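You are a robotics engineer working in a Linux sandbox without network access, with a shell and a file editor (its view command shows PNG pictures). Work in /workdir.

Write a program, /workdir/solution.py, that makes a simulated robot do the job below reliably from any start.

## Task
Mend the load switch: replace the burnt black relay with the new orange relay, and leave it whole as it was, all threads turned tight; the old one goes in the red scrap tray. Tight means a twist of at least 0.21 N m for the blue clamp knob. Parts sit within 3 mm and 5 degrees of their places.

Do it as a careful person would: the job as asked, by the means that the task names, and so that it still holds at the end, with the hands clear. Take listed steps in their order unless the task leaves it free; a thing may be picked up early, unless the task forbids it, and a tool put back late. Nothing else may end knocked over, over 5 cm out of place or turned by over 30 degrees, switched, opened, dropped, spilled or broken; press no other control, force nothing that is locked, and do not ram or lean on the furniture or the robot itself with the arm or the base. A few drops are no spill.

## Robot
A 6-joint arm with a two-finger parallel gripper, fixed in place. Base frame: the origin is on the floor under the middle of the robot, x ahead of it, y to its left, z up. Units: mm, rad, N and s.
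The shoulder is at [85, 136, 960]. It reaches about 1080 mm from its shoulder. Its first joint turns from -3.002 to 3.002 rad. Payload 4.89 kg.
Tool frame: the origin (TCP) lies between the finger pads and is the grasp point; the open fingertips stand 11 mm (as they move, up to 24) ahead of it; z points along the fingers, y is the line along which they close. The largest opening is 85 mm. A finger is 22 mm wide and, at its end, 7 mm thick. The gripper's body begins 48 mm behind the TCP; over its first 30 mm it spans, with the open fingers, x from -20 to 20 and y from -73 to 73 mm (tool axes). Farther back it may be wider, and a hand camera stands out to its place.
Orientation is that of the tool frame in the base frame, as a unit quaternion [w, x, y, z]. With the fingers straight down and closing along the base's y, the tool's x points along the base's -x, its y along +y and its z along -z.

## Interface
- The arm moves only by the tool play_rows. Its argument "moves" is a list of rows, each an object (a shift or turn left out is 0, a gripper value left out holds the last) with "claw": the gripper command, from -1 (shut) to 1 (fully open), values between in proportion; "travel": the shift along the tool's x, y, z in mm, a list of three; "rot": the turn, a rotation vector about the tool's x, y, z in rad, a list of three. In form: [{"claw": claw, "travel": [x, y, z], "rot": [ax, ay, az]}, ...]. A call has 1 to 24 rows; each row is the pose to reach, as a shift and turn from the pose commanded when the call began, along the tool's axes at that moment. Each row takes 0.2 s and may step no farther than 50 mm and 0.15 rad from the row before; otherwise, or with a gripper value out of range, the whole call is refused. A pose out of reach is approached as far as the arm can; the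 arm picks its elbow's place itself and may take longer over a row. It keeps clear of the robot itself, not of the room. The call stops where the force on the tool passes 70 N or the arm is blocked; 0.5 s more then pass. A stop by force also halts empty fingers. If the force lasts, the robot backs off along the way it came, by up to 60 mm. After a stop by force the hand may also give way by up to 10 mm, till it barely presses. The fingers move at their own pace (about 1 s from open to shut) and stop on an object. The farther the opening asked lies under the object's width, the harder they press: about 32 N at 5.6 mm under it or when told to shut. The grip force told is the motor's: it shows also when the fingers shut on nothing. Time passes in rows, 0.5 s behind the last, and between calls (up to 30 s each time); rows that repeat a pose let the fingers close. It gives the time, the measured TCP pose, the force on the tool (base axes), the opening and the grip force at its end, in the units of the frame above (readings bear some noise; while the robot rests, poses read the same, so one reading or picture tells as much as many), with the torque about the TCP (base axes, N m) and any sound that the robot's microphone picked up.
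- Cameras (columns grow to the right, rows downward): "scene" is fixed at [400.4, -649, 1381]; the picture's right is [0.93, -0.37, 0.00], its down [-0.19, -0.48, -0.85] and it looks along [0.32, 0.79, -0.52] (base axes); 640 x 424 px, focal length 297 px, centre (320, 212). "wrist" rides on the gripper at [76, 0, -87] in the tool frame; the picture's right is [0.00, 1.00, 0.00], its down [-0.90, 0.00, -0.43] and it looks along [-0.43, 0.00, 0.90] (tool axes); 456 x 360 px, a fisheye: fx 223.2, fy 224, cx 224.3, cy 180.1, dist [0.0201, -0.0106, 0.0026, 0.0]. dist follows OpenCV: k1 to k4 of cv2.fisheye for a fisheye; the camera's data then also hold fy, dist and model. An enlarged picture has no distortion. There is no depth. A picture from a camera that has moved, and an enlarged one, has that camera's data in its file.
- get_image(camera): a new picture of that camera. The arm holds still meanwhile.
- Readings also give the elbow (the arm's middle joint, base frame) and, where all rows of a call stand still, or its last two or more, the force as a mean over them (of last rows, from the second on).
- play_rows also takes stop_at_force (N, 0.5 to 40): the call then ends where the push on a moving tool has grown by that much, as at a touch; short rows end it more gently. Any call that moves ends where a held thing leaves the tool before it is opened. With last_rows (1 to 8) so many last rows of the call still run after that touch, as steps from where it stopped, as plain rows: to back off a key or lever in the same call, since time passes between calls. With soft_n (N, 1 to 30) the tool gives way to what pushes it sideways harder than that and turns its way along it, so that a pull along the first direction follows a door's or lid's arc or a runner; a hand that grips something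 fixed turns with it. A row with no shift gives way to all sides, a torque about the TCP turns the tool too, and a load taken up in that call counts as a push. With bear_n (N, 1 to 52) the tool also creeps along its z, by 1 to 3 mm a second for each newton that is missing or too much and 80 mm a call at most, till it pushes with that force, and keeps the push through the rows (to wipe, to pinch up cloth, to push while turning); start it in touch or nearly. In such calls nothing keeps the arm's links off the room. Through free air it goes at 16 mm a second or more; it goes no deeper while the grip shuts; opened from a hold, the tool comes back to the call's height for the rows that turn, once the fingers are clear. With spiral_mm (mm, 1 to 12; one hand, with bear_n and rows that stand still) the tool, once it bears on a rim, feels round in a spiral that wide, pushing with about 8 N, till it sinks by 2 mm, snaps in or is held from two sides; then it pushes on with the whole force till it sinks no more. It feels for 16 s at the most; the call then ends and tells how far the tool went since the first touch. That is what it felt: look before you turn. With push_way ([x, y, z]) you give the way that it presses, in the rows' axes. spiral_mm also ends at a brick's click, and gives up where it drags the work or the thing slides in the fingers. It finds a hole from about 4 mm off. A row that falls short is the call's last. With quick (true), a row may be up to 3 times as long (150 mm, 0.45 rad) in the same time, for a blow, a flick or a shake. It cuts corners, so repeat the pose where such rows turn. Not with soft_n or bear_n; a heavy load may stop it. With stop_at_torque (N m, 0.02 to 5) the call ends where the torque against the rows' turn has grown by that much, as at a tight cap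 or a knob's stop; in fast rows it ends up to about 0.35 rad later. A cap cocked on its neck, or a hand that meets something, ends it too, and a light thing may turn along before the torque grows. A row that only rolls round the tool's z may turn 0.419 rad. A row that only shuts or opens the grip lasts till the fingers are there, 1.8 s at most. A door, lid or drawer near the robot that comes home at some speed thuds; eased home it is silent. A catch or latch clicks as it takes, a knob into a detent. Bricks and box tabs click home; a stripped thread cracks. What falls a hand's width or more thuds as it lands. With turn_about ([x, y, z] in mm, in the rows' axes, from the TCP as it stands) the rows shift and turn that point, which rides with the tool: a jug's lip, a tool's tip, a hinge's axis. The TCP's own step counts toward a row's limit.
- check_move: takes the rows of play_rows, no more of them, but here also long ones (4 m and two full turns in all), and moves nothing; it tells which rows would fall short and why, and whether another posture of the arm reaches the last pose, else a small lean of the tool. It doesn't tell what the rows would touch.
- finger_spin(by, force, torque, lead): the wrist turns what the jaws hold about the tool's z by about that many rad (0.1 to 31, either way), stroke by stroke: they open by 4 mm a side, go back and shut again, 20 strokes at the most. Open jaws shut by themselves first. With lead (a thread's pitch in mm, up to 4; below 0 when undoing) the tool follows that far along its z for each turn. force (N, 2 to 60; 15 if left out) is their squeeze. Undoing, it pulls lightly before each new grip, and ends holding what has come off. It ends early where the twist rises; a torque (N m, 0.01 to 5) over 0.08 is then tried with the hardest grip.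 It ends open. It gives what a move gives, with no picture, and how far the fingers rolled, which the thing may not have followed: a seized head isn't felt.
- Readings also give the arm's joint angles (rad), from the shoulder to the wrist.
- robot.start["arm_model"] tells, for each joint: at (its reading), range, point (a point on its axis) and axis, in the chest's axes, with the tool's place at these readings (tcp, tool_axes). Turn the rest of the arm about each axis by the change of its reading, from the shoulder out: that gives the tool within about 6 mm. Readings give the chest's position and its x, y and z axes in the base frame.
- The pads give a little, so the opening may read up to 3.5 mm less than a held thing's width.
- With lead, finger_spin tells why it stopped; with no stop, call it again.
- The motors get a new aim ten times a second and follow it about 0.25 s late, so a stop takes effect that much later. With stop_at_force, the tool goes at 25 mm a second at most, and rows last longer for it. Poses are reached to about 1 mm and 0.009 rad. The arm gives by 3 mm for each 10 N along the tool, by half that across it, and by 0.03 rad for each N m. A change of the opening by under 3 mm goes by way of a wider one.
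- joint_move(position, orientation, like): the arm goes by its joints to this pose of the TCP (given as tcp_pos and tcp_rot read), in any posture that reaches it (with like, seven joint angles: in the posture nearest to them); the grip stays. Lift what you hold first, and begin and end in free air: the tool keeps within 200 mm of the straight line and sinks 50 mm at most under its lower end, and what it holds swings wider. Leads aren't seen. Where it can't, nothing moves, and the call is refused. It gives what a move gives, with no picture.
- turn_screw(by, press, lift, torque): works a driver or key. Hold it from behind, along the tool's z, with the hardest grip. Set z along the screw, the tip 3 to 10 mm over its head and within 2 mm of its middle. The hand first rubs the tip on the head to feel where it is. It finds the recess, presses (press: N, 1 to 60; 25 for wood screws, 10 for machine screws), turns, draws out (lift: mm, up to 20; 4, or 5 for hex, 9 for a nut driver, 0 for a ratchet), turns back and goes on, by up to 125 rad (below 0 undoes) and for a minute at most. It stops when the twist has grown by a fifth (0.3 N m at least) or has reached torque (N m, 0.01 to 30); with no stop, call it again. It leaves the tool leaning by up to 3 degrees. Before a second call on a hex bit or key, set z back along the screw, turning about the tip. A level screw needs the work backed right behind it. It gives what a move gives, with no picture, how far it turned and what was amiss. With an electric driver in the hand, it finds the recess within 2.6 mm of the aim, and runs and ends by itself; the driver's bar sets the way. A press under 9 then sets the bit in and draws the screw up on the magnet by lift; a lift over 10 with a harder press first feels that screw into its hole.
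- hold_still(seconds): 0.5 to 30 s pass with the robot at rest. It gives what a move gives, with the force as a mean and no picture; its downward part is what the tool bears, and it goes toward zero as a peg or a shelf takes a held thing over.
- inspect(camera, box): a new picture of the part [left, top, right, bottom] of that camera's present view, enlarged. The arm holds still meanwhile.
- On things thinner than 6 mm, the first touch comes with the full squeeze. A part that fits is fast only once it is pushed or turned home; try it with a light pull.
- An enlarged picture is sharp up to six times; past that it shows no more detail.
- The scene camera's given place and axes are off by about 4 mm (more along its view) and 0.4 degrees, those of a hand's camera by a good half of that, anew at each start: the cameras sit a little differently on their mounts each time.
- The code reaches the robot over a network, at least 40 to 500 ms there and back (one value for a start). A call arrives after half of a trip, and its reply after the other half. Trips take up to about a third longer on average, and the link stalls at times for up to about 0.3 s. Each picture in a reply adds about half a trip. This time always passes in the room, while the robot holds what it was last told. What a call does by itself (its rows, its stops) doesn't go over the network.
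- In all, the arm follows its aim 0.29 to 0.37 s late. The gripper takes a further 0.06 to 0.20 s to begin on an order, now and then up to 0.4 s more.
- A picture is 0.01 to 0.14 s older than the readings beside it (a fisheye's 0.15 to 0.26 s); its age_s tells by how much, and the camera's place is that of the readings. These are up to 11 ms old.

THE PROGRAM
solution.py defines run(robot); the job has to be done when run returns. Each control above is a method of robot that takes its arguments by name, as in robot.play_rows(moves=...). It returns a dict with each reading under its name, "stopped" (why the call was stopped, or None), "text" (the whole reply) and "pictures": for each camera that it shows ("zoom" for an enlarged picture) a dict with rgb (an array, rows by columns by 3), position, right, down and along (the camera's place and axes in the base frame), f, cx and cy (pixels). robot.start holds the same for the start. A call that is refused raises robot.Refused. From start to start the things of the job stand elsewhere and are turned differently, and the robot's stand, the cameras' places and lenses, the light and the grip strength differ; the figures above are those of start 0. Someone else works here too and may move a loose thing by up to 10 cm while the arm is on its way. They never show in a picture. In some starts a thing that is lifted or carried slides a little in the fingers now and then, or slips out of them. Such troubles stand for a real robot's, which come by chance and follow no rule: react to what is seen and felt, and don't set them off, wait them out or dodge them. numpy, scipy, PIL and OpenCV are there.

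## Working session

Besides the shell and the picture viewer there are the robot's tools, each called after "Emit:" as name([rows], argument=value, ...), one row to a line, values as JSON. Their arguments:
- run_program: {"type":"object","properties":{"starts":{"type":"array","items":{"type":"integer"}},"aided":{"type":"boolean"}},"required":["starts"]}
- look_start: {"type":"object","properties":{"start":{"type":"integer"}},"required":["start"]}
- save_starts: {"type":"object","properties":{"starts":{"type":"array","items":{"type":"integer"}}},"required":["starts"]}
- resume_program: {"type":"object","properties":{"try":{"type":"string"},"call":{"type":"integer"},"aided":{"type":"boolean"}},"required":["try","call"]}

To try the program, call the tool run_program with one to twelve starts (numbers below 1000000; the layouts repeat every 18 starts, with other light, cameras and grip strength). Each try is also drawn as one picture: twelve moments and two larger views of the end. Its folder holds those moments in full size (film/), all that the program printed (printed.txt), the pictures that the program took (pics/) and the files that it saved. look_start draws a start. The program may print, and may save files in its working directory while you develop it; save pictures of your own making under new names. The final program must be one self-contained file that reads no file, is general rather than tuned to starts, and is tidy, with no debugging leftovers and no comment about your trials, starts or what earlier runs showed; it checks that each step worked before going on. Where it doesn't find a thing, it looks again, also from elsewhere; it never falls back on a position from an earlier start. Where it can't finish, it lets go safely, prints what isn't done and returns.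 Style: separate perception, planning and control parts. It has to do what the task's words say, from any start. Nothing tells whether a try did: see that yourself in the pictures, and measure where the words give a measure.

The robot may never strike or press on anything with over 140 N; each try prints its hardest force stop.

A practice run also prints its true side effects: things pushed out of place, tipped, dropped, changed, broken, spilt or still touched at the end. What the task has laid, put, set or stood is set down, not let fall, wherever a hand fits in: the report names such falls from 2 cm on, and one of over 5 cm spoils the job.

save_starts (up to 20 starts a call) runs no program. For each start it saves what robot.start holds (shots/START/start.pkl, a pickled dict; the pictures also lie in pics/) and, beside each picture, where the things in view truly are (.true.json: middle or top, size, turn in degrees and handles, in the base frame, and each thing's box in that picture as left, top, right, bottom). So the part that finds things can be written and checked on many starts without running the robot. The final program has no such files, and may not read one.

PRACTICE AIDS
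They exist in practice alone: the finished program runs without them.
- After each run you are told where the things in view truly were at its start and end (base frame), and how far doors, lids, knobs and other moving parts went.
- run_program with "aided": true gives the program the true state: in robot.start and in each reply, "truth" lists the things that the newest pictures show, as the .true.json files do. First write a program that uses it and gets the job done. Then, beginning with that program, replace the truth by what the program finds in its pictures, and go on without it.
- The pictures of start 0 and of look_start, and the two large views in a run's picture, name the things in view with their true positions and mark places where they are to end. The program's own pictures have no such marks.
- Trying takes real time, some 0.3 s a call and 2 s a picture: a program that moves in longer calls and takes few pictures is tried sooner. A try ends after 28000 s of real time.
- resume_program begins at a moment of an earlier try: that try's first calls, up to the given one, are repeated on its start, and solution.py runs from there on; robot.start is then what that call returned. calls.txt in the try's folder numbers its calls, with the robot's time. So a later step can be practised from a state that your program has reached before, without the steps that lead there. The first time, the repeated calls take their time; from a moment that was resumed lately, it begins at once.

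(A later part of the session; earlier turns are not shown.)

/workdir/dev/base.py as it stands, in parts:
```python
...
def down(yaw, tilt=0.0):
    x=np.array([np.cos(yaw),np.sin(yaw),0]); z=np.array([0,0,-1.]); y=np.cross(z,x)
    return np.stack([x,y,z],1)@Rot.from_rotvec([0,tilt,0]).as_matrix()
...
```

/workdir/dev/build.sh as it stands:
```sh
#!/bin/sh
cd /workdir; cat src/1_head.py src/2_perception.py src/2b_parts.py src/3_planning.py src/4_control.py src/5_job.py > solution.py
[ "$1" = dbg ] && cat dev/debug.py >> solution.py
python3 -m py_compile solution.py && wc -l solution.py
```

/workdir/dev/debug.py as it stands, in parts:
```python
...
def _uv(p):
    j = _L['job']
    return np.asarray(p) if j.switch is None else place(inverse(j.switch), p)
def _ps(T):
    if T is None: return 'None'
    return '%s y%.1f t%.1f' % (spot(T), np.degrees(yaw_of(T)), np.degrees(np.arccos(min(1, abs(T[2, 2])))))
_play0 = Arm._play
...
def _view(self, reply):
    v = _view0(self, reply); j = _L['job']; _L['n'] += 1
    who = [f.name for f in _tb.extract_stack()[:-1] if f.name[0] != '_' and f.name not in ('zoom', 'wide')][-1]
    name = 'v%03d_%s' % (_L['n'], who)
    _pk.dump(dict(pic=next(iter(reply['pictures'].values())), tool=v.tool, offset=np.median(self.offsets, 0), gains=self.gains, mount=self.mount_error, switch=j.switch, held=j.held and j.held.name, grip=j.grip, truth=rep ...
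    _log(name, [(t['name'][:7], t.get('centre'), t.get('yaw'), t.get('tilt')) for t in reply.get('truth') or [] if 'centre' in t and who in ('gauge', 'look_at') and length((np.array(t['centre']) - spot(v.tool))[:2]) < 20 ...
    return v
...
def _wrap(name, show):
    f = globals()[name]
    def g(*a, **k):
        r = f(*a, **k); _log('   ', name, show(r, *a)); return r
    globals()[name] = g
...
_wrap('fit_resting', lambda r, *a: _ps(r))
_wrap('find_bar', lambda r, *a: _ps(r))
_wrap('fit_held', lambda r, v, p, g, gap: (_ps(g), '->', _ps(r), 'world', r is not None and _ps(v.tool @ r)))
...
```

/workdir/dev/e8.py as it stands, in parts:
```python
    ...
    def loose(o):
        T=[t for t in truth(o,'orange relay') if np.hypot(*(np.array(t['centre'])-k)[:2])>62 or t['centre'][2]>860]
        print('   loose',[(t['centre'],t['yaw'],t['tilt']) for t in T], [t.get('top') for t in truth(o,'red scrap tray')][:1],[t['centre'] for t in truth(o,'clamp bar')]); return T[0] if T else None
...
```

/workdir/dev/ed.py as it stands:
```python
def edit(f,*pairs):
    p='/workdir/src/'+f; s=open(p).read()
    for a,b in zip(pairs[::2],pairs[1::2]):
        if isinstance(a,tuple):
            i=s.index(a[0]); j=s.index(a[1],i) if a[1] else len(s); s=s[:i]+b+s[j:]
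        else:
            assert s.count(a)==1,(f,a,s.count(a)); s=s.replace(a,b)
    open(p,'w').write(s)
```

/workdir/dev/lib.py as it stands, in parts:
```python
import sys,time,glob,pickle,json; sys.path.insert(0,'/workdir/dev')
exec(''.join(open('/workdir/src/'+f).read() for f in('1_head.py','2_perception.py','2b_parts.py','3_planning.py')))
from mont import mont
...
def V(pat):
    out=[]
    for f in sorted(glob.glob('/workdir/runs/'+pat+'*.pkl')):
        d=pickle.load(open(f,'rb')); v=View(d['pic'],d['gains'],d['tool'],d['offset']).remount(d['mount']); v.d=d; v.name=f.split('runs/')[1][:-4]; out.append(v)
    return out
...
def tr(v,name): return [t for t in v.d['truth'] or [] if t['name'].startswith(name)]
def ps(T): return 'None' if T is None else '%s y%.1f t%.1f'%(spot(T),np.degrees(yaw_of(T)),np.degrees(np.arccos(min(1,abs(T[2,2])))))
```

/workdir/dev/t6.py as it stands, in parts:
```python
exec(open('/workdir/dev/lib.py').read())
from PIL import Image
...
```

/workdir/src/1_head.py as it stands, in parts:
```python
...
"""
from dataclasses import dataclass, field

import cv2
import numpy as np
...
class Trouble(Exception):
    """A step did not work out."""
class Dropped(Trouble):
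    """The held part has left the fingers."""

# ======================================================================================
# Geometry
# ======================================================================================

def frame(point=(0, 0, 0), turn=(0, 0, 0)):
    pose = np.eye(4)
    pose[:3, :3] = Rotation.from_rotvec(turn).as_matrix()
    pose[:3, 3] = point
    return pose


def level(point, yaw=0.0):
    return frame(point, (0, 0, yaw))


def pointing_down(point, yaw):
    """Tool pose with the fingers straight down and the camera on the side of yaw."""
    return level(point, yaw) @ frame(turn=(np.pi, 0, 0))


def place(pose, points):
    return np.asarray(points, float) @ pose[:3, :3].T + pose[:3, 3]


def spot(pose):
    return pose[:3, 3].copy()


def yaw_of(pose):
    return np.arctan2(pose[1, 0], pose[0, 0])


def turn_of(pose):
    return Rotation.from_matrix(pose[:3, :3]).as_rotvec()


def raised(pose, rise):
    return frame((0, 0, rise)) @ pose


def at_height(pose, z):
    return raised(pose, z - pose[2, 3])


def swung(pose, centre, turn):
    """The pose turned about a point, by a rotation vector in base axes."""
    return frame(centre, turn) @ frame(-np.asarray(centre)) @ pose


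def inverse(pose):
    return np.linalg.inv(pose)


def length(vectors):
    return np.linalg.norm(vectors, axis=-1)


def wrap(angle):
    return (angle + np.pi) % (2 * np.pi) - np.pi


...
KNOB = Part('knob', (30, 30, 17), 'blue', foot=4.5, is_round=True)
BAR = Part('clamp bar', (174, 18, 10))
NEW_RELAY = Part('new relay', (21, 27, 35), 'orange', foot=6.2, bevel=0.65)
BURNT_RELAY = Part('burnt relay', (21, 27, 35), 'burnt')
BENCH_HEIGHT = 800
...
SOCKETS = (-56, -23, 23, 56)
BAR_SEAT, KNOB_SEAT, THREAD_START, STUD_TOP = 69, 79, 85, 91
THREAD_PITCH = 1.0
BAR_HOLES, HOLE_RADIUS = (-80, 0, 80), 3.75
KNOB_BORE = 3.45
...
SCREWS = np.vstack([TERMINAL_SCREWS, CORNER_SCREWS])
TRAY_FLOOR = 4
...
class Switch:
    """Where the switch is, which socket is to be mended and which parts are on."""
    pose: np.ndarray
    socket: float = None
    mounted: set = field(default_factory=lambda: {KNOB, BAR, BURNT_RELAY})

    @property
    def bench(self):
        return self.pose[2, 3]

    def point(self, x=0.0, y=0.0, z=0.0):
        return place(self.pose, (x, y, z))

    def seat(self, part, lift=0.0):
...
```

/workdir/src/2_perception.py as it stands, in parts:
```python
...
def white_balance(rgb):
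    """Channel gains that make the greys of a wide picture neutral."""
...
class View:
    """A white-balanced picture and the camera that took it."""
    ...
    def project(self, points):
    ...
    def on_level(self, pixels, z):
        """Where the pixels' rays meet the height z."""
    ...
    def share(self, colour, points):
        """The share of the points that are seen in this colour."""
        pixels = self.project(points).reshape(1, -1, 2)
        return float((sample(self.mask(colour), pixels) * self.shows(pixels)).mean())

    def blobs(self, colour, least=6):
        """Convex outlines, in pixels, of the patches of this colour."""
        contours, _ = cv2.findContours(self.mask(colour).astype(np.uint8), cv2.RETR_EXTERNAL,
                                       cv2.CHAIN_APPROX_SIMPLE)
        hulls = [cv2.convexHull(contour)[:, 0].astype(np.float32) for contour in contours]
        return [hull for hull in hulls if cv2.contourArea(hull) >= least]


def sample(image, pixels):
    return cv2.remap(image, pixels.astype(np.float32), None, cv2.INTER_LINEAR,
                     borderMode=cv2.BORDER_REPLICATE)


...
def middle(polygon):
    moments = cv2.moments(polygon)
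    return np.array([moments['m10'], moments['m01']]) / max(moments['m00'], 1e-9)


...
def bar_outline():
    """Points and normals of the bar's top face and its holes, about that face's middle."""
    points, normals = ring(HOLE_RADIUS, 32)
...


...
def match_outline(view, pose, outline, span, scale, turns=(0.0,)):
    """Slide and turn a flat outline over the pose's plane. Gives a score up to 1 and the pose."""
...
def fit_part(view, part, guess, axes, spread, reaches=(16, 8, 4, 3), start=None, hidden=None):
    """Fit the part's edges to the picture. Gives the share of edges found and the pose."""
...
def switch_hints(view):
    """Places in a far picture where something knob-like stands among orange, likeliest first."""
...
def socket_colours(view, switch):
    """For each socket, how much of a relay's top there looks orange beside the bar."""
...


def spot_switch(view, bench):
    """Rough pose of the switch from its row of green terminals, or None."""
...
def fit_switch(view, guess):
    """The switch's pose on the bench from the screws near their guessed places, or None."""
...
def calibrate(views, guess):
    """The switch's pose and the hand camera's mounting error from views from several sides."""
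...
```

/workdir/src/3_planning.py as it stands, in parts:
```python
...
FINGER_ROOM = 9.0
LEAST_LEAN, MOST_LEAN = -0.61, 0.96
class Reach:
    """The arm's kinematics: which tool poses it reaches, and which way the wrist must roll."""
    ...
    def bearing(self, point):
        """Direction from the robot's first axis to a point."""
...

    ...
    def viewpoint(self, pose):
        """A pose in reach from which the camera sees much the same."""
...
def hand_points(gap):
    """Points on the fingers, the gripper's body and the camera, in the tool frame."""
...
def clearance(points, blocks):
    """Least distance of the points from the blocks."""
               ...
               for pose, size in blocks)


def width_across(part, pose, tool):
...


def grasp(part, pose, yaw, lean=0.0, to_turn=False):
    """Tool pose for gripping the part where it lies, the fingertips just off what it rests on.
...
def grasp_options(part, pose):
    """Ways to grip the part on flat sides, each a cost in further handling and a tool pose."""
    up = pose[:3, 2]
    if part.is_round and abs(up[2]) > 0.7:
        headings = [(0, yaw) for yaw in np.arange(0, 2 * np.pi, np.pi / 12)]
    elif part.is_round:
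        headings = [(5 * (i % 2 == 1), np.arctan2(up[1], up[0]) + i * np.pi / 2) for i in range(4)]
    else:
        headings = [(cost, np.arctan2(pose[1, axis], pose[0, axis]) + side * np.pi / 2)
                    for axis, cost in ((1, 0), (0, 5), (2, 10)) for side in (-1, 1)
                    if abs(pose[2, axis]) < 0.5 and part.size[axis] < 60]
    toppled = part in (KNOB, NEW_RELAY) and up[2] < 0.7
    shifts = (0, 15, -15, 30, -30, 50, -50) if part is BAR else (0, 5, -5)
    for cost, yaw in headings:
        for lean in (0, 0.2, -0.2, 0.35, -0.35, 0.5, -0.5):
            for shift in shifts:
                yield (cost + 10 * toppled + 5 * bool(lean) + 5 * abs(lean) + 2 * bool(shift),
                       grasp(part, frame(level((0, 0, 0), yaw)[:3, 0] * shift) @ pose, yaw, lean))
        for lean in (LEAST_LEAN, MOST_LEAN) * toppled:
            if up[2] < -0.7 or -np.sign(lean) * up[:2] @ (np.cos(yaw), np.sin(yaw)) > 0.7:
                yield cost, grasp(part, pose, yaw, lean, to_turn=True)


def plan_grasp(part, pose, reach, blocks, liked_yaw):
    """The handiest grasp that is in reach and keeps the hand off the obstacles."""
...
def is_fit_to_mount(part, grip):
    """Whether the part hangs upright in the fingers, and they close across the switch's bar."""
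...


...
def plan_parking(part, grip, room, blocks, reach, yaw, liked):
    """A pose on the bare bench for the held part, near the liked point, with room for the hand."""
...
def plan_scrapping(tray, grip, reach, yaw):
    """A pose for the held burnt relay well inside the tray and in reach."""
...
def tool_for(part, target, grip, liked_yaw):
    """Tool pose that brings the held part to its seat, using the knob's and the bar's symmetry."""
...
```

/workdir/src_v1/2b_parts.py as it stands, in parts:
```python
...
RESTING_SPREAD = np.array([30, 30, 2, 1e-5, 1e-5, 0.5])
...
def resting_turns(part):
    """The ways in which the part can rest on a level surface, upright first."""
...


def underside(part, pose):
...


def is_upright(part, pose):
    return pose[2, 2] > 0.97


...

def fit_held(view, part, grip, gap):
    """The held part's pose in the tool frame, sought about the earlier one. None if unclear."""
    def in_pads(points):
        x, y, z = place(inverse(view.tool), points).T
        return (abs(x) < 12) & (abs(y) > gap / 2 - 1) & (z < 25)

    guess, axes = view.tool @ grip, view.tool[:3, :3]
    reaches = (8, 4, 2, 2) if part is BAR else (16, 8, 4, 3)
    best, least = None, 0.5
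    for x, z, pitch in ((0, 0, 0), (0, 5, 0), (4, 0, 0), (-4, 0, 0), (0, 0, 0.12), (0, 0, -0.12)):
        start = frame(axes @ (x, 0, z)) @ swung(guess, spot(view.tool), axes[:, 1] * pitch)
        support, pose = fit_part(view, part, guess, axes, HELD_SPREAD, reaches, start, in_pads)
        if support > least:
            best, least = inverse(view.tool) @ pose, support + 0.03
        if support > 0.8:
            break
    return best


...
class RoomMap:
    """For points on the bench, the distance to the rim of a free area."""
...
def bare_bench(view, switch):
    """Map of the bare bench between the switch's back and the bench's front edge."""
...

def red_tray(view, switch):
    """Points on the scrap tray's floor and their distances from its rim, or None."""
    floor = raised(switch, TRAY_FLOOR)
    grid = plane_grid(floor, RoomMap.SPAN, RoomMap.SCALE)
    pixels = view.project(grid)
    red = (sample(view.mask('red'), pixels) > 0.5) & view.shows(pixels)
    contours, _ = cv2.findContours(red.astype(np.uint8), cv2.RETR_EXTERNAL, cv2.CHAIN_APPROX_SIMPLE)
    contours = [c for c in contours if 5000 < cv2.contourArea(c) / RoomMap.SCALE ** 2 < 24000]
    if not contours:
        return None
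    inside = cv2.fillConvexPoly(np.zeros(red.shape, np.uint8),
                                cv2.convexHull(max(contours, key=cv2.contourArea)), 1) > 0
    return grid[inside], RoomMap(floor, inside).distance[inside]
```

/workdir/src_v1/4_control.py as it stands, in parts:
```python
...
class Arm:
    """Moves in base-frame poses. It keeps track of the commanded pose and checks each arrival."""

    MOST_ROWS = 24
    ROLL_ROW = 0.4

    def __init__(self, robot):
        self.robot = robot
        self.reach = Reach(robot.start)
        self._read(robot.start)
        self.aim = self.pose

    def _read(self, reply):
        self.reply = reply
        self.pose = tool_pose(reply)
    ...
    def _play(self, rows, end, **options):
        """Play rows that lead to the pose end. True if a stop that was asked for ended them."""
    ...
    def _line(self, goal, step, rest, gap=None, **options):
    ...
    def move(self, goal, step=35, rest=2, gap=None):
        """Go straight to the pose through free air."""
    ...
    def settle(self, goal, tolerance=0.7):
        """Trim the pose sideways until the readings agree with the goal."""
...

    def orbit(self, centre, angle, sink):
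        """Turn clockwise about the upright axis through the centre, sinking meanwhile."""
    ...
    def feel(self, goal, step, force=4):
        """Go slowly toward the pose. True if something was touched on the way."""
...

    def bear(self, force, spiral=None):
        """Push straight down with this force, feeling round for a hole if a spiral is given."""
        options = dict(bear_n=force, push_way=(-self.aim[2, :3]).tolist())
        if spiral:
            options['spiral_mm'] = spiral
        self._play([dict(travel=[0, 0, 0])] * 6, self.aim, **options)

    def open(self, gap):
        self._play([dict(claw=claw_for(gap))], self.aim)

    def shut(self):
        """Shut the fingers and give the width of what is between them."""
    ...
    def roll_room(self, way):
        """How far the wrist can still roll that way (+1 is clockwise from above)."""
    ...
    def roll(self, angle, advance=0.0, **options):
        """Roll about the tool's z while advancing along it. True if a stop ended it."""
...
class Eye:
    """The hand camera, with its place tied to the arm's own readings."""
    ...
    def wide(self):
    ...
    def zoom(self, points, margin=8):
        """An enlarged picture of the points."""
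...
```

```bash
cd /workdir && cat > /tmp/e.py <<'EOF'
exec(open('/workdir/dev/ed.py').read())
edit('2_perception.py',
("    def blobs(self","def sample"),'''    def outline(self, pose, hull):
        """The outline of a convex body in the picture."""
        return cv2.convexHull(self.project(place(pose, hull)).astype(np.float32))[:, 0]

    def blobs(self, colour, least=6, without=()):
        """Convex outlines, in pixels, of the patches of this colour outside the given outlines."""
        mask = self.mask(colour).astype(np.uint8)
        for outline in without:
            cv2.fillConvexPoly(mask, np.rint(outline).astype(np.int32), 0)
        contours, _ = cv2.findContours(mask, cv2.RETR_EXTERNAL, cv2.CHAIN_APPROX_SIMPLE)
        hulls = [cv2.convexHull(contour)[:, 0].astype(np.float32) for contour in contours]
        return [hull for hull in hulls if cv2.contourArea(hull) >= least]


''')
edit('2b_parts.py',
("def is_upright","def fit_held"),'''def is_upright(pose):
    return pose[2, 2] > 0.97


def overlap(view, part, pose, blob):
    """Shared area over joint area of the part's outline and a blob."""
    outline = view.outline(pose, part.coloured_hull)
    shared, _ = cv2.intersectConvexConvex(outline, blob)
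    return shared / max(cv2.contourArea(outline) + cv2.contourArea(blob) - shared, 1e-9)


def resting_guesses(view, part, blob, floor):
    """For each way to rest on the floor, the overlap and the pose that best explain a blob."""
    guesses, centre = [], middle(blob)
    for rest in resting_turns(part):
        z = floor - underside(part, rest)
        point, trials = view.on_level(centre, z), []
        for yaw in np.arange(0, np.pi if abs(rest[2, 2]) > 0.5 else 2 * np.pi, np.pi / 15):
            shown = middle(view.outline(level(point, yaw) @ rest, part.coloured_hull))
            pose = level(2 * point - view.on_level(shown, z), yaw) @ rest
            trials.append((overlap(view, part, pose, blob), pose))
        guesses.append(max(trials, key=lambda trial: trial[0]))
    return guesses


def floors(view, pixel, switch):
    """The heights of the bench or the switch's parts on which a thing seen there may rest."""
    heights, on_bench = set(), True
    for pose, size in switch.blocks():
        top = pose[2, 3] + size[2] / 2
        if np.all(abs(place(inverse(pose), view.on_level(pixel, top + 12)))[:2]
                  < np.array(size[:2]) / 2 + 6):
            heights.add(round(top))
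        on_bench &= np.any(abs(place(inverse(pose), view.on_level(pixel, switch.bench + 12)))
                           > np.array(size) / 2)
    return [switch.bench + TRAY_FLOOR / 4] * bool(on_bench) + sorted(heights)


def candidates(view, part, switch):
    """Blobs that may be the loose part, each with the height of what it would rest on."""
    relays = [view.outline(pose, NEW_RELAY.hull * 1.12) for pose in switch.relays()]
    for blob in view.blobs(part.colour, 25, relays if part is NEW_RELAY else ()):
        for floor in floors(view, middle(blob), switch):
            rim = view.on_level(blob, floor + 12).astype(np.float32)
            if (250 < cv2.contourArea(rim[:, :2].copy()) < 3200
                    and length(rim[0] - switch.point()) < 550):
                yield blob, floor


def spot_part(view, part, switch):
    """Rough poses of what may be the loose part in a wide picture, likeliest first."""
    guesses = [max(resting_guesses(view, part, blob, floor), key=lambda guess: guess[0])
               for blob, floor in candidates(view, part, switch)]
    guesses = [(score * view.share(part.colour, place(pose, part.hull * 0.6)), pose)
               for score, pose in guesses]
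    return [pose for score, pose in sorted(guesses, key=lambda guess: -guess[0]) if score > 0.4]


def fit_resting(view, part, switch):
    """The pose of a coloured part that rests somewhere in a close picture, or None."""
    best, least = None, 1.75
    for blob, floor in candidates(view, part, switch):
        for score, guess in resting_guesses(view, part, blob, floor):
            if score > 0.55:
                support, pose = fit_part(view, part, guess, np.eye(3), RESTING_SPREAD)
                merit = (0.5 * support + 2 * overlap(view, part, pose, blob)
                         + 0.05 * is_upright(pose) - 0.04 * abs(pose[2, 3] - guess[2, 3]))
                if merit > least:
                    best, least = pose, merit
    return best


def refit(view, part, pose):
    """The part's exact pose if it still lies about there, else None."""
    if part is BAR:
        return find_bar(view, pose, 8, 0.06)
    support, found = fit_part(view, part, pose, np.eye(3), RESTING_SPREAD)
    return found if support > 0.5 else None


def ink_on_near_side(view, pose):
    """The side (+1 or -1 along y) of a relay that faces the camera, and its share of dark print."""
    side = np.sign(place(inverse(pose), spot(view.camera))[1])
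    x, z = np.meshgrid(np.linspace(-7, 7, 50), np.linspace(-7, 13, 50))
    face = np.stack([x, np.full_like(x, side * NEW_RELAY.size[1] / 2), z], -1)
    red = sample(view.rgb, view.project(place(pose, face)))[..., 0]
    return side, float((red < 0.8 * np.percentile(red, 75)).mean())


def find_bar(view, guess, span, turn):
    """The pose of a bar that lies flat within span and turn of the guess, or None."""
    to_top = frame((0, 0, BAR.height / 2))
    turns = np.arange(-turn, turn + 1e-6, 0.02)
    score, top = match_outline(view, guess @ to_top, bar_outline(), span, 1, turns)
    if score < 0.1:
        return None
    support, pose = fit_part(view, BAR, top @ inverse(to_top), np.eye(3), RESTING_SPREAD, (5, 3, 2))
    return pose if support > 0.55 else None


''',
"""def red_tray(view, switch):
    \"\"\"Points on the scrap tray's floor and their distances from its rim, or None.\"\"\"""",
"""def red_tray(view, switch):
    \"\"\"Map of the scrap tray's floor, or None.\"\"\"""",
("    inside = cv2.fillConvexPoly",None),'''    rim = cv2.convexHull(max(contours, key=cv2.contourArea))
    return RoomMap(floor, cv2.fillConvexPoly(np.zeros(red.shape, np.uint8), rim, 1))

''')
edit('4_control.py',
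("    def bear(self","    def open("),'''    def bear(self, force, spiral=None):
        """Push straight down with this force, feeling round for a hole if a spiral is given."""
        options = dict(bear_n=force, push_way=(-self.aim[2, :3]).tolist())
        if spiral:
            options['spiral_mm'] = spiral
        self._play([dict(travel=[0, 0, 0])] * 6, self.aim, **options)
        self._line(raised(self.aim, max(self.force[2], 0) * self.GIVE), 10, 1)
        self.aim = self.pose

''',
"    ROLL_ROW = 0.4\n","    ROLL_ROW = 0.4\n    GIVE = 0.45\n")
open('/workdir/src/5_job.py','w').write('''# ======================================================================================
# The job
# ======================================================================================

WANTED_TWIST, TWIST_STEP = 0.35, 0.13
KNOB_GAP = 41


class Pilot:
    """Knows where things are and takes the hand over them."""

    def __init__(self, robot):
        self.robot = robot
        self.arm = Arm(robot)
        self.eye = Eye(robot, self.arm)
        self.reach = self.arm.reach
        self.switch = self.room = None
        self.loose = {}
        self.held = self.grip = None

    @property
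    def bench(self):
        return self.switch.bench if self.switch else BENCH_HEIGHT

    @property
    def work_yaw(self):
        """The tool's heading for work on the switch: the fingers close across the bar."""
        yaw = yaw_of(self.switch.pose)
        outward = self.reach.bearing(self.switch.point())
        return yaw if abs(wrap(yaw - outward)) > 0.8 else yaw + np.pi

    def blocks(self, but=None):
        return self.switch.blocks() + [(pose, part.size) for part, pose in self.loose.items()
                                       if part is not but]

    def load(self):
        """Points on the hand and on what it holds, in the tool frame."""
        hand = hand_points(self.arm.gap)
        return np.vstack([hand, place(self.grip, self.held.hull)]) if self.held else hand

    def hover(self, pose):
        """A pose over this one at which the hand and its load pass over the switch."""
        return self.reach.hover(pose, self.load(), self.bench + KNOB_SEAT + KNOB.height + 9)

    def fly(self, goal, gap=None):
        """Go over everything to the pose, or to above it if it is a low one."""
        start, goal = self.hover(self.arm.aim), self.hover(goal)
        if start[2, 3] > self.arm.aim[2, 3] + 2:
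            self.arm.move(start, step=20, rest=0)
        for pose in (start, goal):
            if pose[2, 2] > -0.9:
                self.arm.move(self.hover(pointing_down(spot(pose), yaw_of(pose))), rest=0)
        self.arm.move(goal, gap=None if self.held else gap)

    def descend(self, goal, gap=None):
        """Come down to the pose, feeling for things on the bench. True if one was touched."""
        headroom = place(goal, self.load())[:, 2].min() - self.bench
        self.arm.move(raised(goal, max(0, 45 - headroom)), step=25, gap=gap)
        return headroom < 45 and self.arm.feel(goal, 5, 5)


class Scout(Pilot):
    """Looks for things."""

    def view_from(self, point, yaw, height, lean=(0, 0, 0)):
        pose = swung(pointing_down((*point[:2], self.bench + height), yaw), point, lean)
        self.fly(self.reach.viewpoint(pose), 85)

    def survey(self, point, turn=0.0):
        """A wide picture of the bench around the point, from the robot's side."""
        self.view_from(point, self.reach.bearing(point) + np.pi + turn, 200)
        return self.eye.wide()

    def search(self, point):
        """Wide pictures from over the point and then from around it."""
        for turn in (0, np.pi / 2, -np.pi / 2):
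            yield self.survey(point, turn)
        for x in (-170, 170, -300):
            yield self.survey(self.switch.point(x))

    def find_switch(self):
        """Find the switch and calibrate the hand camera on its screws."""
        picture = next(iter(self.robot.get_image(camera='scene')['pictures'].values()))
        hints = switch_hints(View(picture, white_balance(picture['rgb'])))[:3]
        sweep = [(750 * np.cos(a), 750 * np.sin(a), 0) for a in (0, 0.45, 0.9, 1.35, -0.45, -0.9)]
        for point in hints + sweep:
            guess = spot_switch(self.survey(np.array([*point[:2], self.bench])), self.bench)
            if guess is not None:
                break
        else:
            raise Trouble('the switch is nowhere to be seen')
        self.switch, views = Switch(guess), []
        yaw, along = self.work_yaw, guess[:3, 0]
        toward_robot = wrap(self.reach.bearing(spot(guess)) + np.pi - yaw)
        for turn, shift, height, lean in ((np.pi, 0, 150, 0), (toward_robot, 50, 160, 0),
                                          (0, 60, 160, 0.35), (0, 0, 145, 0)):
            self.view_from(self.switch.point(0, shift, 150), yaw + turn, height, along * lean)
            views.append(self.eye.zoom(place(guess, SCREWS), 14))
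        self.switch.pose, self.eye.mount_error = calibrate(views, guess)

    def over_switch(self, x=0.0, turn=0.0):
        """Go over the switch and update its pose. Gives the picture."""
        for _ in range(3):
            self.fly(pointing_down(self.switch.point(x), self.work_yaw + turn), 60)
            view = self.eye.zoom(place(self.switch.pose, SCREWS))
            pose = fit_switch(view, self.switch.pose)
            if pose is not None:
                self.switch.pose = pose
                return view
            poses = (spot_switch(wide, self.bench) for wide in self.search(self.switch.point()))
            self.switch.pose = next((pose for pose in poses if pose is not None), self.switch.pose)
        raise Trouble('the switch cannot be made out')

    def look_round(self):
        """Map the bare bench and note where the new relay stands."""
        view = self.survey(self.switch.point())
        self.room = bare_bench(view, self.switch.pose)
        if self.held is not NEW_RELAY and NEW_RELAY not in self.switch.mounted:
            for pose in spot_part(view, NEW_RELAY, self.switch)[:1]:
                self.loose[NEW_RELAY] = pose

    def find_tray(self):
        """Map of the scrap tray's floor."""
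        self.fly(pointing_down(self.switch.point(130, -30), self.work_yaw), 85)
        for view in chain([self.eye.wide()], self.search(self.switch.point(170))):
            tray = red_tray(view, self.switch.pose)
            if tray:
                return tray
        raise Trouble('the scrap tray is nowhere to be seen')

    def sightings(self, part):
        """Rough poses of a loose part: where it was last, then from one wide picture after another."""
        if part in self.loose:
            yield self.loose[part]
        around = spot(self.loose.get(part, self.switch.pose))
        for view in self.search(around):
            if part is BAR:
                flat = level((*around[:2], self.bench + BAR.height / 2))
                found = [find_bar(view, flat, 150, np.pi / 2)]
            else:
                found = spot_part(view, part, self.switch)
            yield from (pose for pose in found[:2] if pose is not None)

    def look_at(self, part, pose):
        """A close picture of the part, and its exact pose if it lies about there, else None."""
        inward = self.reach.bearing(spot(pose)) + np.pi
        yaw = self.work_yaw - 0.6
        if part is BAR or (part is NEW_RELAY and is_upright(pose)):
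            yaw = yaw_of(pose) + (part is NEW_RELAY) * np.pi / 2
            yaw += np.pi * round(wrap(inward + 0.3 - yaw) / np.pi)
        stand_off = level((0, 0, 0), yaw)[:3, 0] * 30 * (part is not BAR)
        self.view_from(spot(pose) + stand_off, yaw, max(130, pose[2, 3] - self.bench + 80))
        view = self.eye.zoom(place(pose, part.hull), 20)
        return view, (find_bar(view, pose, 12, 0.1) if part is BAR
                      else fit_resting(view, part, self.switch))

    def locate(self, part):
        """Find the loose part's exact pose; a standing relay's print is on its -y side."""
        for pose in self.sightings(part):
            for _ in range(3):
                before = pose
                view, pose = self.look_at(part, before)
                if pose is None:
                    break
                sight = place(inverse(pose), spot(view.camera))
                if part is NEW_RELAY and is_upright(pose):
                    if abs(sight[1]) < 0.3 * sight[2]:
                        continue
                    side, ink = ink_on_near_side(view, pose)
                    pose = pose @ level((0, 0, 0), np.pi * ((ink > 0.04) == (side > 0)))
                if length(spot(pose) - spot(before)) < 25:
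                    self.loose[part] = pose
                    return pose
        raise Trouble(f'the {part.name} is nowhere to be seen')


class Handler(Scout):
    """Takes parts up and puts them down."""

    def close_on(self, part, pose, tool):
        """Come down to the tool pose with open fingers and grip the part."""
        width = width_across(part, pose, tool)
        rise = place(pose, part.hull)[:, 2].max() + 8 - place(tool, hand_points(width))[:, 2].min()
        spare = 2 * clearance(place(tool, hand_points(width)), self.blocks(part)) - 3
        if self.descend(raised(tool, rise), width + np.clip(spare, 6, 1.5 * FINGER_ROOM)):
            raise Trouble(f'the fingers met something over the {part.name}')
        if part in self.loose:
            seen = refit(self.eye.zoom(place(pose, part.hull), 14), part, pose)
            if seen is None:
                raise Trouble(f'the {part.name} is no longer where it was')
            seen = at_height(seen, pose[2, 3])
            pose, tool = seen, frame(spot(seen) - spot(pose)) @ tool
        self.arm.settle(raised(tool, rise), 0.9)
        if self.arm.feel(tool, 3, 6) and self.arm.pose[2, 3] > tool[2, 3] + 3:
            raise Trouble(f'the fingers met something beside the {part.name}')
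        if abs(self.arm.shut() - width) > 4:
            raise Trouble(f'the fingers did not get the {part.name}')
        self.hold(part, pose)

    def hold(self, part, pose):
        self.held, self.grip = part, inverse(self.arm.pose) @ pose
        self.grip[1, 3] = 0
        self.loose.pop(part, None)
        self.switch.mounted.discard(part)

    def let_go(self):
        self.held = self.grip = None
        self.arm.open(self.arm.gap + 1.3 * FINGER_ROOM)

    def gauge(self):
        """Check that the part is still held, and see how it sits in the fingers now."""
        part = self.held
        if self.arm.gap < min(part.size) - 5:
            raise Dropped(f'the {part.name} is not in the fingers')
        if part is not BURNT_RELAY:
            view = self.eye.zoom(place(self.arm.pose @ self.grip, part.hull), 14)
            grip = fit_held(view, part, self.grip, self.arm.gap)
            if grip is not None:
                self.grip = grip

    def pick_up(self, part, pose):
        tool = plan_grasp(part, pose, self.reach, self.blocks(part), self.work_yaw - 0.3)
        self.fly(tool, 60)
        self.close_on(part, pose, tool)

    def set_down(self, target):
        """Carry the held part to the target and let go once it stands there."""
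        part = self.held
        self.fly(target @ inverse(self.grip))
        self.gauge()
        tool = target @ inverse(self.grip)
        touched = self.descend(raised(tool, 8)) or self.arm.feel(raised(tool, -8), 1.5, 3)
        if not touched or self.arm.pose[2, 3] > tool[2, 3] + 12:
            self.room = None
            raise Trouble(f'the {part.name} found no firm place')
        self.loose[part] = at_height(self.arm.pose @ self.grip, target[2, 3])
        self.let_go()

    def parking(self, part, grip):
        """A free place for the part; the one for the knob leaves room for the bar."""
        blocks = self.blocks(part)
        if part is KNOB and BAR in self.switch.mounted:
            seat = self.switch.seat(BAR)
            blocks.append((self.parking(BAR, inverse(grasp(BAR, seat, self.work_yaw)) @ seat),
                           BAR.size))
        liked = self.switch.point({KNOB: 60, BAR: 0}.get(part, -130), -90)
        return plan_parking(part, grip, self.room, blocks, self.reach, self.work_yaw, liked)

    def park(self):
        """Put the held part down on the bare bench."""
        if self.room is None:
            self.look_round()
        self.set_down(self.parking(self.held, self.grip))

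    def put_aside(self, part):
        """See to it that a part that has come off lies on the bench, clear of the switch."""
        if self.held is not part:
            pose = self.locate(part)
            if underside(part, pose) < self.bench + 8 and pose[2, 3] < self.bench + 16:
                return
            self.pick_up(part, pose)
        self.park()

    def fetch(self, part):
        """Get the part into the fingers fit to be mounted, putting it down in between as needed."""
        for _ in range(5):
            if self.held is not part:
                self.pick_up(part, self.locate(part))
            if is_fit_to_mount(part, self.grip):
                return
            self.park()
        raise Trouble(f'the {part.name} cannot be gripped upright')

    def insert(self, seat, entry):
        """Lower the held part into its seat; entry is how far above that it meets its guides."""
        part = self.held
        x = place(inverse(self.switch.pose), spot(seat))[0]
        heading = yaw_of(tool_for(part, seat, self.grip, self.work_yaw))
        before = self.switch.pose
        self.over_switch(x, np.pi * round(wrap(heading - self.work_yaw) / np.pi))
        self.gauge()
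        tool = tool_for(part, self.switch.pose @ inverse(before) @ seat, self.grip, self.work_yaw)
        self.arm.move(raised(tool, entry + 14), step=15, rest=0)
        if not self.arm.feel(raised(tool, entry + 3), 3):
            self.arm.settle(raised(tool, entry + 3))
            self.arm.feel(raised(tool, -4), 1.2)
        if self.arm.pose[2, 3] > tool[2, 3] + 2.5:
            self.arm.bear(8, spiral=4)
        if self.arm.pose[2, 3] > tool[2, 3] + 2.5:
            raise Trouble(f'the {part.name} does not go into its place')

    def back_off(self):
        """Come up from whatever the hand was at, opening it unless it carries a part."""
        if not self.held:
            self.arm.open(max(self.arm.gap + 6, 30))
        self.arm.move(self.hover(self.arm.aim), step=20, rest=0)

    # ---- The knob on its thread ------------------------------------------------------

    def knob_tool(self, lift, yaw):
        """Tool pose for gripping the knob that is this far above its seat."""
        return grasp(KNOB, self.switch.seat(KNOB, np.clip(lift, 0, THREAD_LENGTH)), yaw)

    def straddle_knob(self, lift):
        """Bring the open fingers down on both sides of the knob on its stud."""
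        self.over_switch()
        tool = self.knob_tool(lift, self.work_yaw)
        self.arm.move(raised(tool, 20), gap=KNOB_GAP)
        self.arm.settle(raised(tool, 20))
        if self.arm.feel(tool, 3, 6):
            raise Trouble('the fingers met something on the way to the knob')

    def regrip_knob(self, way, lift):
        """Take a fresh grip on the knob to turn it that way (+1 is clockwise)."""
        self.arm.open(KNOB_GAP)
        sink = self.arm.aim[2, 3] - self.knob_tool(lift, 0)[2, 3]
        self.arm.roll(-way * self.arm.roll_room(-way), sink)
        self.arm.settle(self.knob_tool(lift, yaw_of(self.arm.aim)), 0.9)
        if not 26 < self.arm.shut() < 32:
            raise Trouble('the knob is not on its stud')

    def spin_knob(self, way, **options):
        """Turn the gripped knob as far as the wrist goes. Gives how far its thread has lifted it."""
        before, angle = self.arm.angles[-1], way * self.arm.roll_room(way)
        self.arm.roll(angle, angle / (2 * np.pi) * THREAD_PITCH, **options)
        return (before - self.arm.angles[-1]) / (2 * np.pi) * THREAD_PITCH

    def knob_is_caught(self):
        """Pull lightly on the gripped knob; one that is off its thread comes up."""
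        start = self.arm.aim
        caught = self.arm.feel(raised(start, 4), 1, 4)
        if caught:
            self.arm.move(at_height(self.arm.aim, start[2, 3]), rest=0)
        return caught

    def unscrew_knob(self):
        self.straddle_knob(self.switch.knob_lift)
        for _ in range(14):
            self.regrip_knob(-1, self.switch.knob_lift)
            self.switch.knob_lift += self.spin_knob(-1)
            if self.switch.knob_lift > THREAD_LENGTH - 1 and not self.knob_is_caught():
                self.hold(KNOB, self.switch.seat(KNOB, THREAD_LENGTH + 4.5))
                return
        raise Trouble('the knob does not come off')

    def screw_knob_down(self):
        """Spin the knob until it resists, then go on in small steps. Gives the twist reached."""
        twists = [0.0] * 3
        self.straddle_knob(self.switch.knob_lift)
        for _ in range(12):
            self.regrip_knob(1, self.switch.knob_lift)
            if max(twists[-3:]) < 0.12:
                self.switch.knob_lift += self.spin_knob(1, stop_at_torque=0.12)
            while self.arm.roll_room(1) > TWIST_STEP:
                self.arm.roll(TWIST_STEP)
                self.switch.knob_lift -= TWIST_STEP / (2 * np.pi) * THREAD_PITCH
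                twists.append(self.arm.twist)
                if np.mean(twists[-3:]) >= WANTED_TWIST:
                    self.arm.open(KNOB_GAP)
                    return np.mean(twists[-3:])
        raise Trouble('the knob does not get tight')


class Job(Handler):
    """The steps of the repair. Each can be begun again from wherever it was broken off."""

    def remove_knob(self):
        if KNOB in self.switch.mounted:
            self.look_round()
            self.unscrew_knob()
        self.put_aside(KNOB)

    def remove_bar(self):
        if BAR in self.switch.mounted:
            self.look_round()
            self.over_switch()
            seat = self.switch.seat(BAR)
            self.close_on(BAR, seat, grasp(BAR, seat, self.work_yaw))
            if self.arm.feel(raised(self.arm.aim, STUD_TOP - BAR_SEAT + 3), 3, 10):
                raise Trouble('the clamp bar sticks on its posts')
        self.put_aside(BAR)

    def scrap_burnt_relay(self):
        if BURNT_RELAY in self.switch.mounted:
            orange = socket_colours(self.over_switch(20), self.switch.pose)
            self.switch.socket = SOCKETS[orange.argmin()]
            seat = self.switch.seat(BURNT_RELAY)
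            self.close_on(BURNT_RELAY, seat, grasp(BURNT_RELAY, seat, self.work_yaw))
            if self.arm.feel(raised(self.arm.aim, 15), 2, 25):
                raise Trouble('the burnt relay sticks in its socket')
        elif not self.held:
            self.pick_up(BURNT_RELAY, self.locate(BURNT_RELAY))
        self.set_down(plan_scrapping(self.find_tray(), self.grip, self.reach, self.work_yaw))

    def fit_new_relay(self):
        self.fetch(NEW_RELAY)
        self.insert(self.switch.seat(NEW_RELAY), 7)
        self.arm.bear(12)
        self.switch.mounted.add(NEW_RELAY)
        self.let_go()

    def fit_bar(self):
        self.fetch(BAR)
        self.insert(self.switch.seat(BAR), STUD_TOP - BAR_SEAT)
        self.switch.mounted.add(BAR)
        self.let_go()

    def fit_knob(self):
        self.fetch(KNOB)
        self.insert(self.switch.seat(KNOB, THREAD_LENGTH), STUD_TOP - THREAD_START)
        angle = min(self.arm.roll_room(1), 4.5)
        sink = angle / (2 * np.pi) * THREAD_PITCH
        self.arm.orbit(self.switch.point(), angle, sink + 0.5)
        if not self.knob_is_caught():
            raise Trouble('the knob does not catch its thread')
        self.switch.knob_lift = THREAD_LENGTH - sink
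        self.switch.mounted.add(KNOB)
        self.let_go()

    def tighten_knob(self):
        print(f'The knob is tight with {self.screw_knob_down():.2f} N m.')

    def attempt(self, step, tries=5):
        """Do the step, backing off and beginning again after each trouble. True if it is done."""
        for _ in range(tries):
            try:
                step()
                return True
            except Trouble as trouble:
                print(f'{step.__name__.replace("_", " ")}: {trouble}')
                if isinstance(trouble, Dropped) and self.held:
                    self.loose[self.held] = self.arm.pose @ self.grip
                    self.held = self.grip = None
                self.back_off()
        return False

    def mend(self):
        steps = [self.find_switch, self.remove_knob, self.remove_bar, self.scrap_burnt_relay,
                 self.fit_new_relay, self.fit_bar, self.fit_knob, self.tighten_knob]
        for index, step in enumerate(steps):
            if not self.attempt(step):
                print('Not done:', ', '.join(s.__name__.replace('_', ' ') for s in steps[index:]))
                break
        self.survey(self.switch.point())


def run(robot):
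    Job(robot).mend()
''')
edit('1_head.py',
"from dataclasses import dataclass, field\n","from dataclasses import dataclass, field\nfrom itertools import chain\n",
"THREAD_PITCH = 1.0\n","THREAD_PITCH, THREAD_LENGTH = 1.0, THREAD_START - KNOB_SEAT\n",
"    socket: float = None\n","    socket: float = None\n    knob_lift: float = 0.0\n")
s=open('/workdir/dev/debug.py').read()
s=s.replace("place(inverse(j.switch), p)","place(inverse(j.switch.pose), p)")
s=s.replace("switch=j.switch,","switch=j.switch and j.switch.pose, state=j.switch and (j.switch.socket, [p.name for p in j.switch.mounted]),")
s=s.replace("_wrap('find_bar'","_wrap('refit', lambda r, *a: _ps(r))\n_wrap('ink_on_near_side', lambda r, *a: '%d %.3f' % r)\n_wrap('find_bar'")
s=s.replace("('gauge', 'look_at') and length((np.array(t['centre']) - spot(v.tool))[:2]) < 20","('gauge', 'look_at', 'close_on') and length((np.array(t['centre']) - spot(v.tool))[:2]) < 45 and t['name'][:4] != 'load'")
s=s.replace("np.arccos(min(1, abs(T[2, 2])))","np.arccos(np.clip(T[2, 2], -1, 1))")
open('/workdir/dev/debug.py','w').write(s)
s=open('/workdir/dev/lib.py').read()
s=s.replace("v.d=d;","v.d=d; v.sw=d['switch'] is not None and (Switch(d['switch'],d['state'][0],0,{p for p in (KNOB,BAR,NEW_RELAY,BURNT_RELAY) if p.name in d['state'][1]}) if d.get('state') else Switch(d['switch'],23,0,set()));")
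s=s.replace("np.arccos(min(1,abs(T[2,2])))","np.arccos(np.clip(T[2,2],-1,1))")
open('/workdir/dev/lib.py','w').write(s)
EOF
python3 /tmp/e.py; dev/build.sh dbg; cat > dev/t5.py <<'EOF'
exec(open('/workdir/dev/lib.py').read())
def lean(t): return round(np.degrees(np.arcsin(t[2,0])))
for s in (8,10,13,15,11):
    start=pickle.load(open(f'shots/{s}/start.pkl','rb')); R=Reach(start)
    v=V(f'016_start{s}/v009')[0]; sw=v.sw; room=bare_bench(v,sw.pose)
    t=[t for t in tr(v,'orange') if t['centre'][2]<830][0]; P=level(t['centre'],np.radians(t['yaw']))
    print(s,[ps(p) for p in spot_part(v,NEW_RELAY,sw)],ps(P))
    wy=yaw_of(sw.pose)
    for part,pose in ((NEW_RELAY,P),)+(((NEW_RELAY,level(sw.point(-150,-90,10.5),1.0)@frame(turn=(0,np.pi/2,0))),(NEW_RELAY,level(sw.point(-150,-90,13.5),2.5)@frame(turn=(np.pi/2,0,0))),(NEW_RELAY,level(sw.point(-150,-90,17.5),2.5)@frame(turn=(np.pi,0,0))),(KNOB,level(sw.point(100,-90,8.5),2.5)@frame(turn=(np.pi,0,0))),(KNOB,level(sw.point(30,-35,42.5),2.5))) if s in(10,11) else ()):
        out=[]; t0=time.time()
        for i in range(5):
            tool=plan_grasp(part,pose,R,sw.blocks(),wy-0.3); g=inverse(tool)@pose
            out.append('[up%.1f yaw%.0f lean%d g%s]'%(pose[2,2],np.degrees(yaw_of(tool)),lean(tool),spot(g).round()))
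            if is_fit_to_mount(part,g): break
            pose=plan_parking(part,g,room,sw.blocks(),R,wy,sw.point(-130,-90)); out.append('put lean%d %s'%(lean(pose@inverse(g)),place(inverse(sw.pose),spot(pose)).round()))
        print('  ',part.name,*out,'%.1fs'%(time.time()-t0))
EOF
python3 dev/t5.py
```

```text
1643 solution.py
8 ['[462.9  800.85 819.07] y84.0 t0.0'] [462. 807. 817.] y-96.0 t0.0Traceback (most recent call last):
  File "/workdir/dev/t5.py", line 12, in <module>
    tool=plan_grasp(part,pose,R,sw.blocks(),wy-0.3); g=inverse(tool)@pose
  File "<string>", line 909, in plan_grasp
  File "<string>", line 901, in grasp_options
TypeError: can't multiply sequence by non-int of type 'numpy.bool'
```

```bash
cd /workdir && cat > /tmp/e.py <<'EOF'
exec(open('/workdir/dev/ed.py').read())
edit('3_planning.py',"for lean in (LEAST_LEAN, MOST_LEAN) * toppled:","for lean in (LEAST_LEAN, MOST_LEAN) if toppled else ():")
EOF
python3 /tmp/e.py; dev/build.sh dbg; python3 dev/t5.py
```

```text
1643 solution.py
8 ['[462.9  800.85 819.07] y84.0 t0.0'] [462. 807. 817.] y-96.0 t0.0
   new relay [up1.0 yaw-96 lean0 g[ 0.  0. 20.]] 0.1s
10 ['[641.02 772.77 818.39] y48.0 t0.0'] [641. 776. 817.] y34.0 t0.0
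   new relay [up1.0 yaw-146 lean-20 g[ 2.  0. 19.]] put lean-20 [ -64. -100.   18.] [up1.0 yaw-45 lean0 g[ 0.  0. 20.]] 0.2s
   new relay [up0.0 yaw-123 lean0 g[-0.  0. 20.]] put lean0 [ -64. -100.   10.] [up0.0 yaw-45 lean55 g[-4.  0. 19.]] put lean-35 [ -64. -100.   18.] [up1.0 yaw-45 lean0 g[ 0.  0. 20.]] 0.2s
   new relay [up0.0 yaw-127 lean0 g[ 0. -0. 20.]] put lean0 [ -64. -100.   14.] [up0.0 yaw-45 lean55 g[-2.  0. 17.]] put lean-35 [ -64. -100.   18.] [up1.0 yaw-135 lean0 g[ 0. -0. 20.]] 0.2s
   new relay [up-1.0 yaw-37 lean55 g[ 2. -0. 20.]] put lean-35 [ -64. -108.   10.] [up0.0 yaw-45 lean55 g[-4.  0. 19.]] put lean-35 [ -64. -100.   18.] [up1.0 yaw-45 lean0 g[-0. -0. 20.]] 0.2s
   knob [up-1.0 yaw-105 lean-35 g[ 3. -0. 21.]] put lean55 [ -64. -104.   15.] [up0.0 yaw-45 lean-35 g[-6. -0. 20.]] put lean55 [-200. -104.    8.] [up1.0 yaw-60 lean0 g[ 0.  0. 20.]] 0.9s
   knob [up1.0 yaw-45 lean0 g[ 0. -0. 20.]] 0.4s
13 ['[489.42 801.02 814.1 ] y0.0 t90.0'] [490. 788. 821.] y-2.0 t0.0
   new relay [up1.0 yaw-2 lean0 g[ 0.  0. 20.]] 0.1s
15 ['[463.27 795.62 818.39] y168.0 t0.0'] [463. 797. 817.] y-9.0 t0.0
   new relay [up1.0 yaw-9 lean0 g[-0. -0. 20.]] 0.1s
11 ['[440.39 643.58 819.09] y24.0 t0.0'] [440. 646. 817.] y26.0 t0.0
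   new relay [up1.0 yaw26 lean0 g[ 0.  0. 20.]] 0.1s
   new relay [up0.0 yaw-123 lean0 g[ 0.  0. 20.]] put lean0 [ -88. -104.   11.] [up0.0 yaw-45 lean55 g[-4.  0. 19.]] put lean-35 [ -88. -104.   18.] [up1.0 yaw-45 lean0 g[ 0.  0. 20.]] 0.2s
   new relay [up0.0 yaw-127 lean0 g[ 0.  0. 20.]] put lean0 [ -88. -104.   14.] [up0.0 yaw-45 lean55 g[-2.  0. 17.]] put lean-35 [ -88. -104.   18.] [up1.0 yaw-135 lean0 g[ 0. -0. 20.]] 0.2s
   new relay [up-1.0 yaw-37 lean55 g[ 2. -0. 20.]] put lean-35 [ -88. -104.   11.] [up0.0 yaw-45 lean-35 g[ 2. -0. 20.]] put lean55 [ -88. -104.   18.] [up1.0 yaw-45 lean0 g[ 0.  0. 20.]] 0.2s
   knob [up-1.0 yaw-105 lean-35 g[ 3. -0. 21.]] put lean55 [ -80. -104.   15.] [up0.0 yaw-45 lean-35 g[-6.  0. 20.]] put lean55 [ -80. -104.    9.] [up1.0 yaw-60 lean0 g[ 0.  0. 20.]] 0.9s
   knob [up1.0 yaw-45 lean0 g[ 0. -0. 20.]] 0.4s
```

```bash
cd /workdir && cat > /tmp/e.py <<'EOF'
exec(open('/workdir/dev/ed.py').read())
edit('5_job.py',"    def blocks(self, but=None):",'''    @property
    def handy_yaw(self):
        """A heading for work on the bench, with the camera toward the robot."""
        inward = self.reach.bearing(self.switch.point()) + np.pi
        return self.work_yaw + wrap(inward - self.work_yaw) / 2

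    def blocks(self, but=None):''',
"self.blocks(part), self.work_yaw - 0.3)","self.blocks(part), self.handy_yaw)",
"""        inward = self.reach.bearing(spot(pose)) + np.pi
        yaw = self.work_yaw - 0.6
""","""        yaw = self.handy_yaw
""",
"wrap(inward + 0.3 - yaw)","wrap(self.handy_yaw - yaw)")
EOF
python3 /tmp/e.py; dev/build.sh dbg
```

```text
1648 solution.py
```

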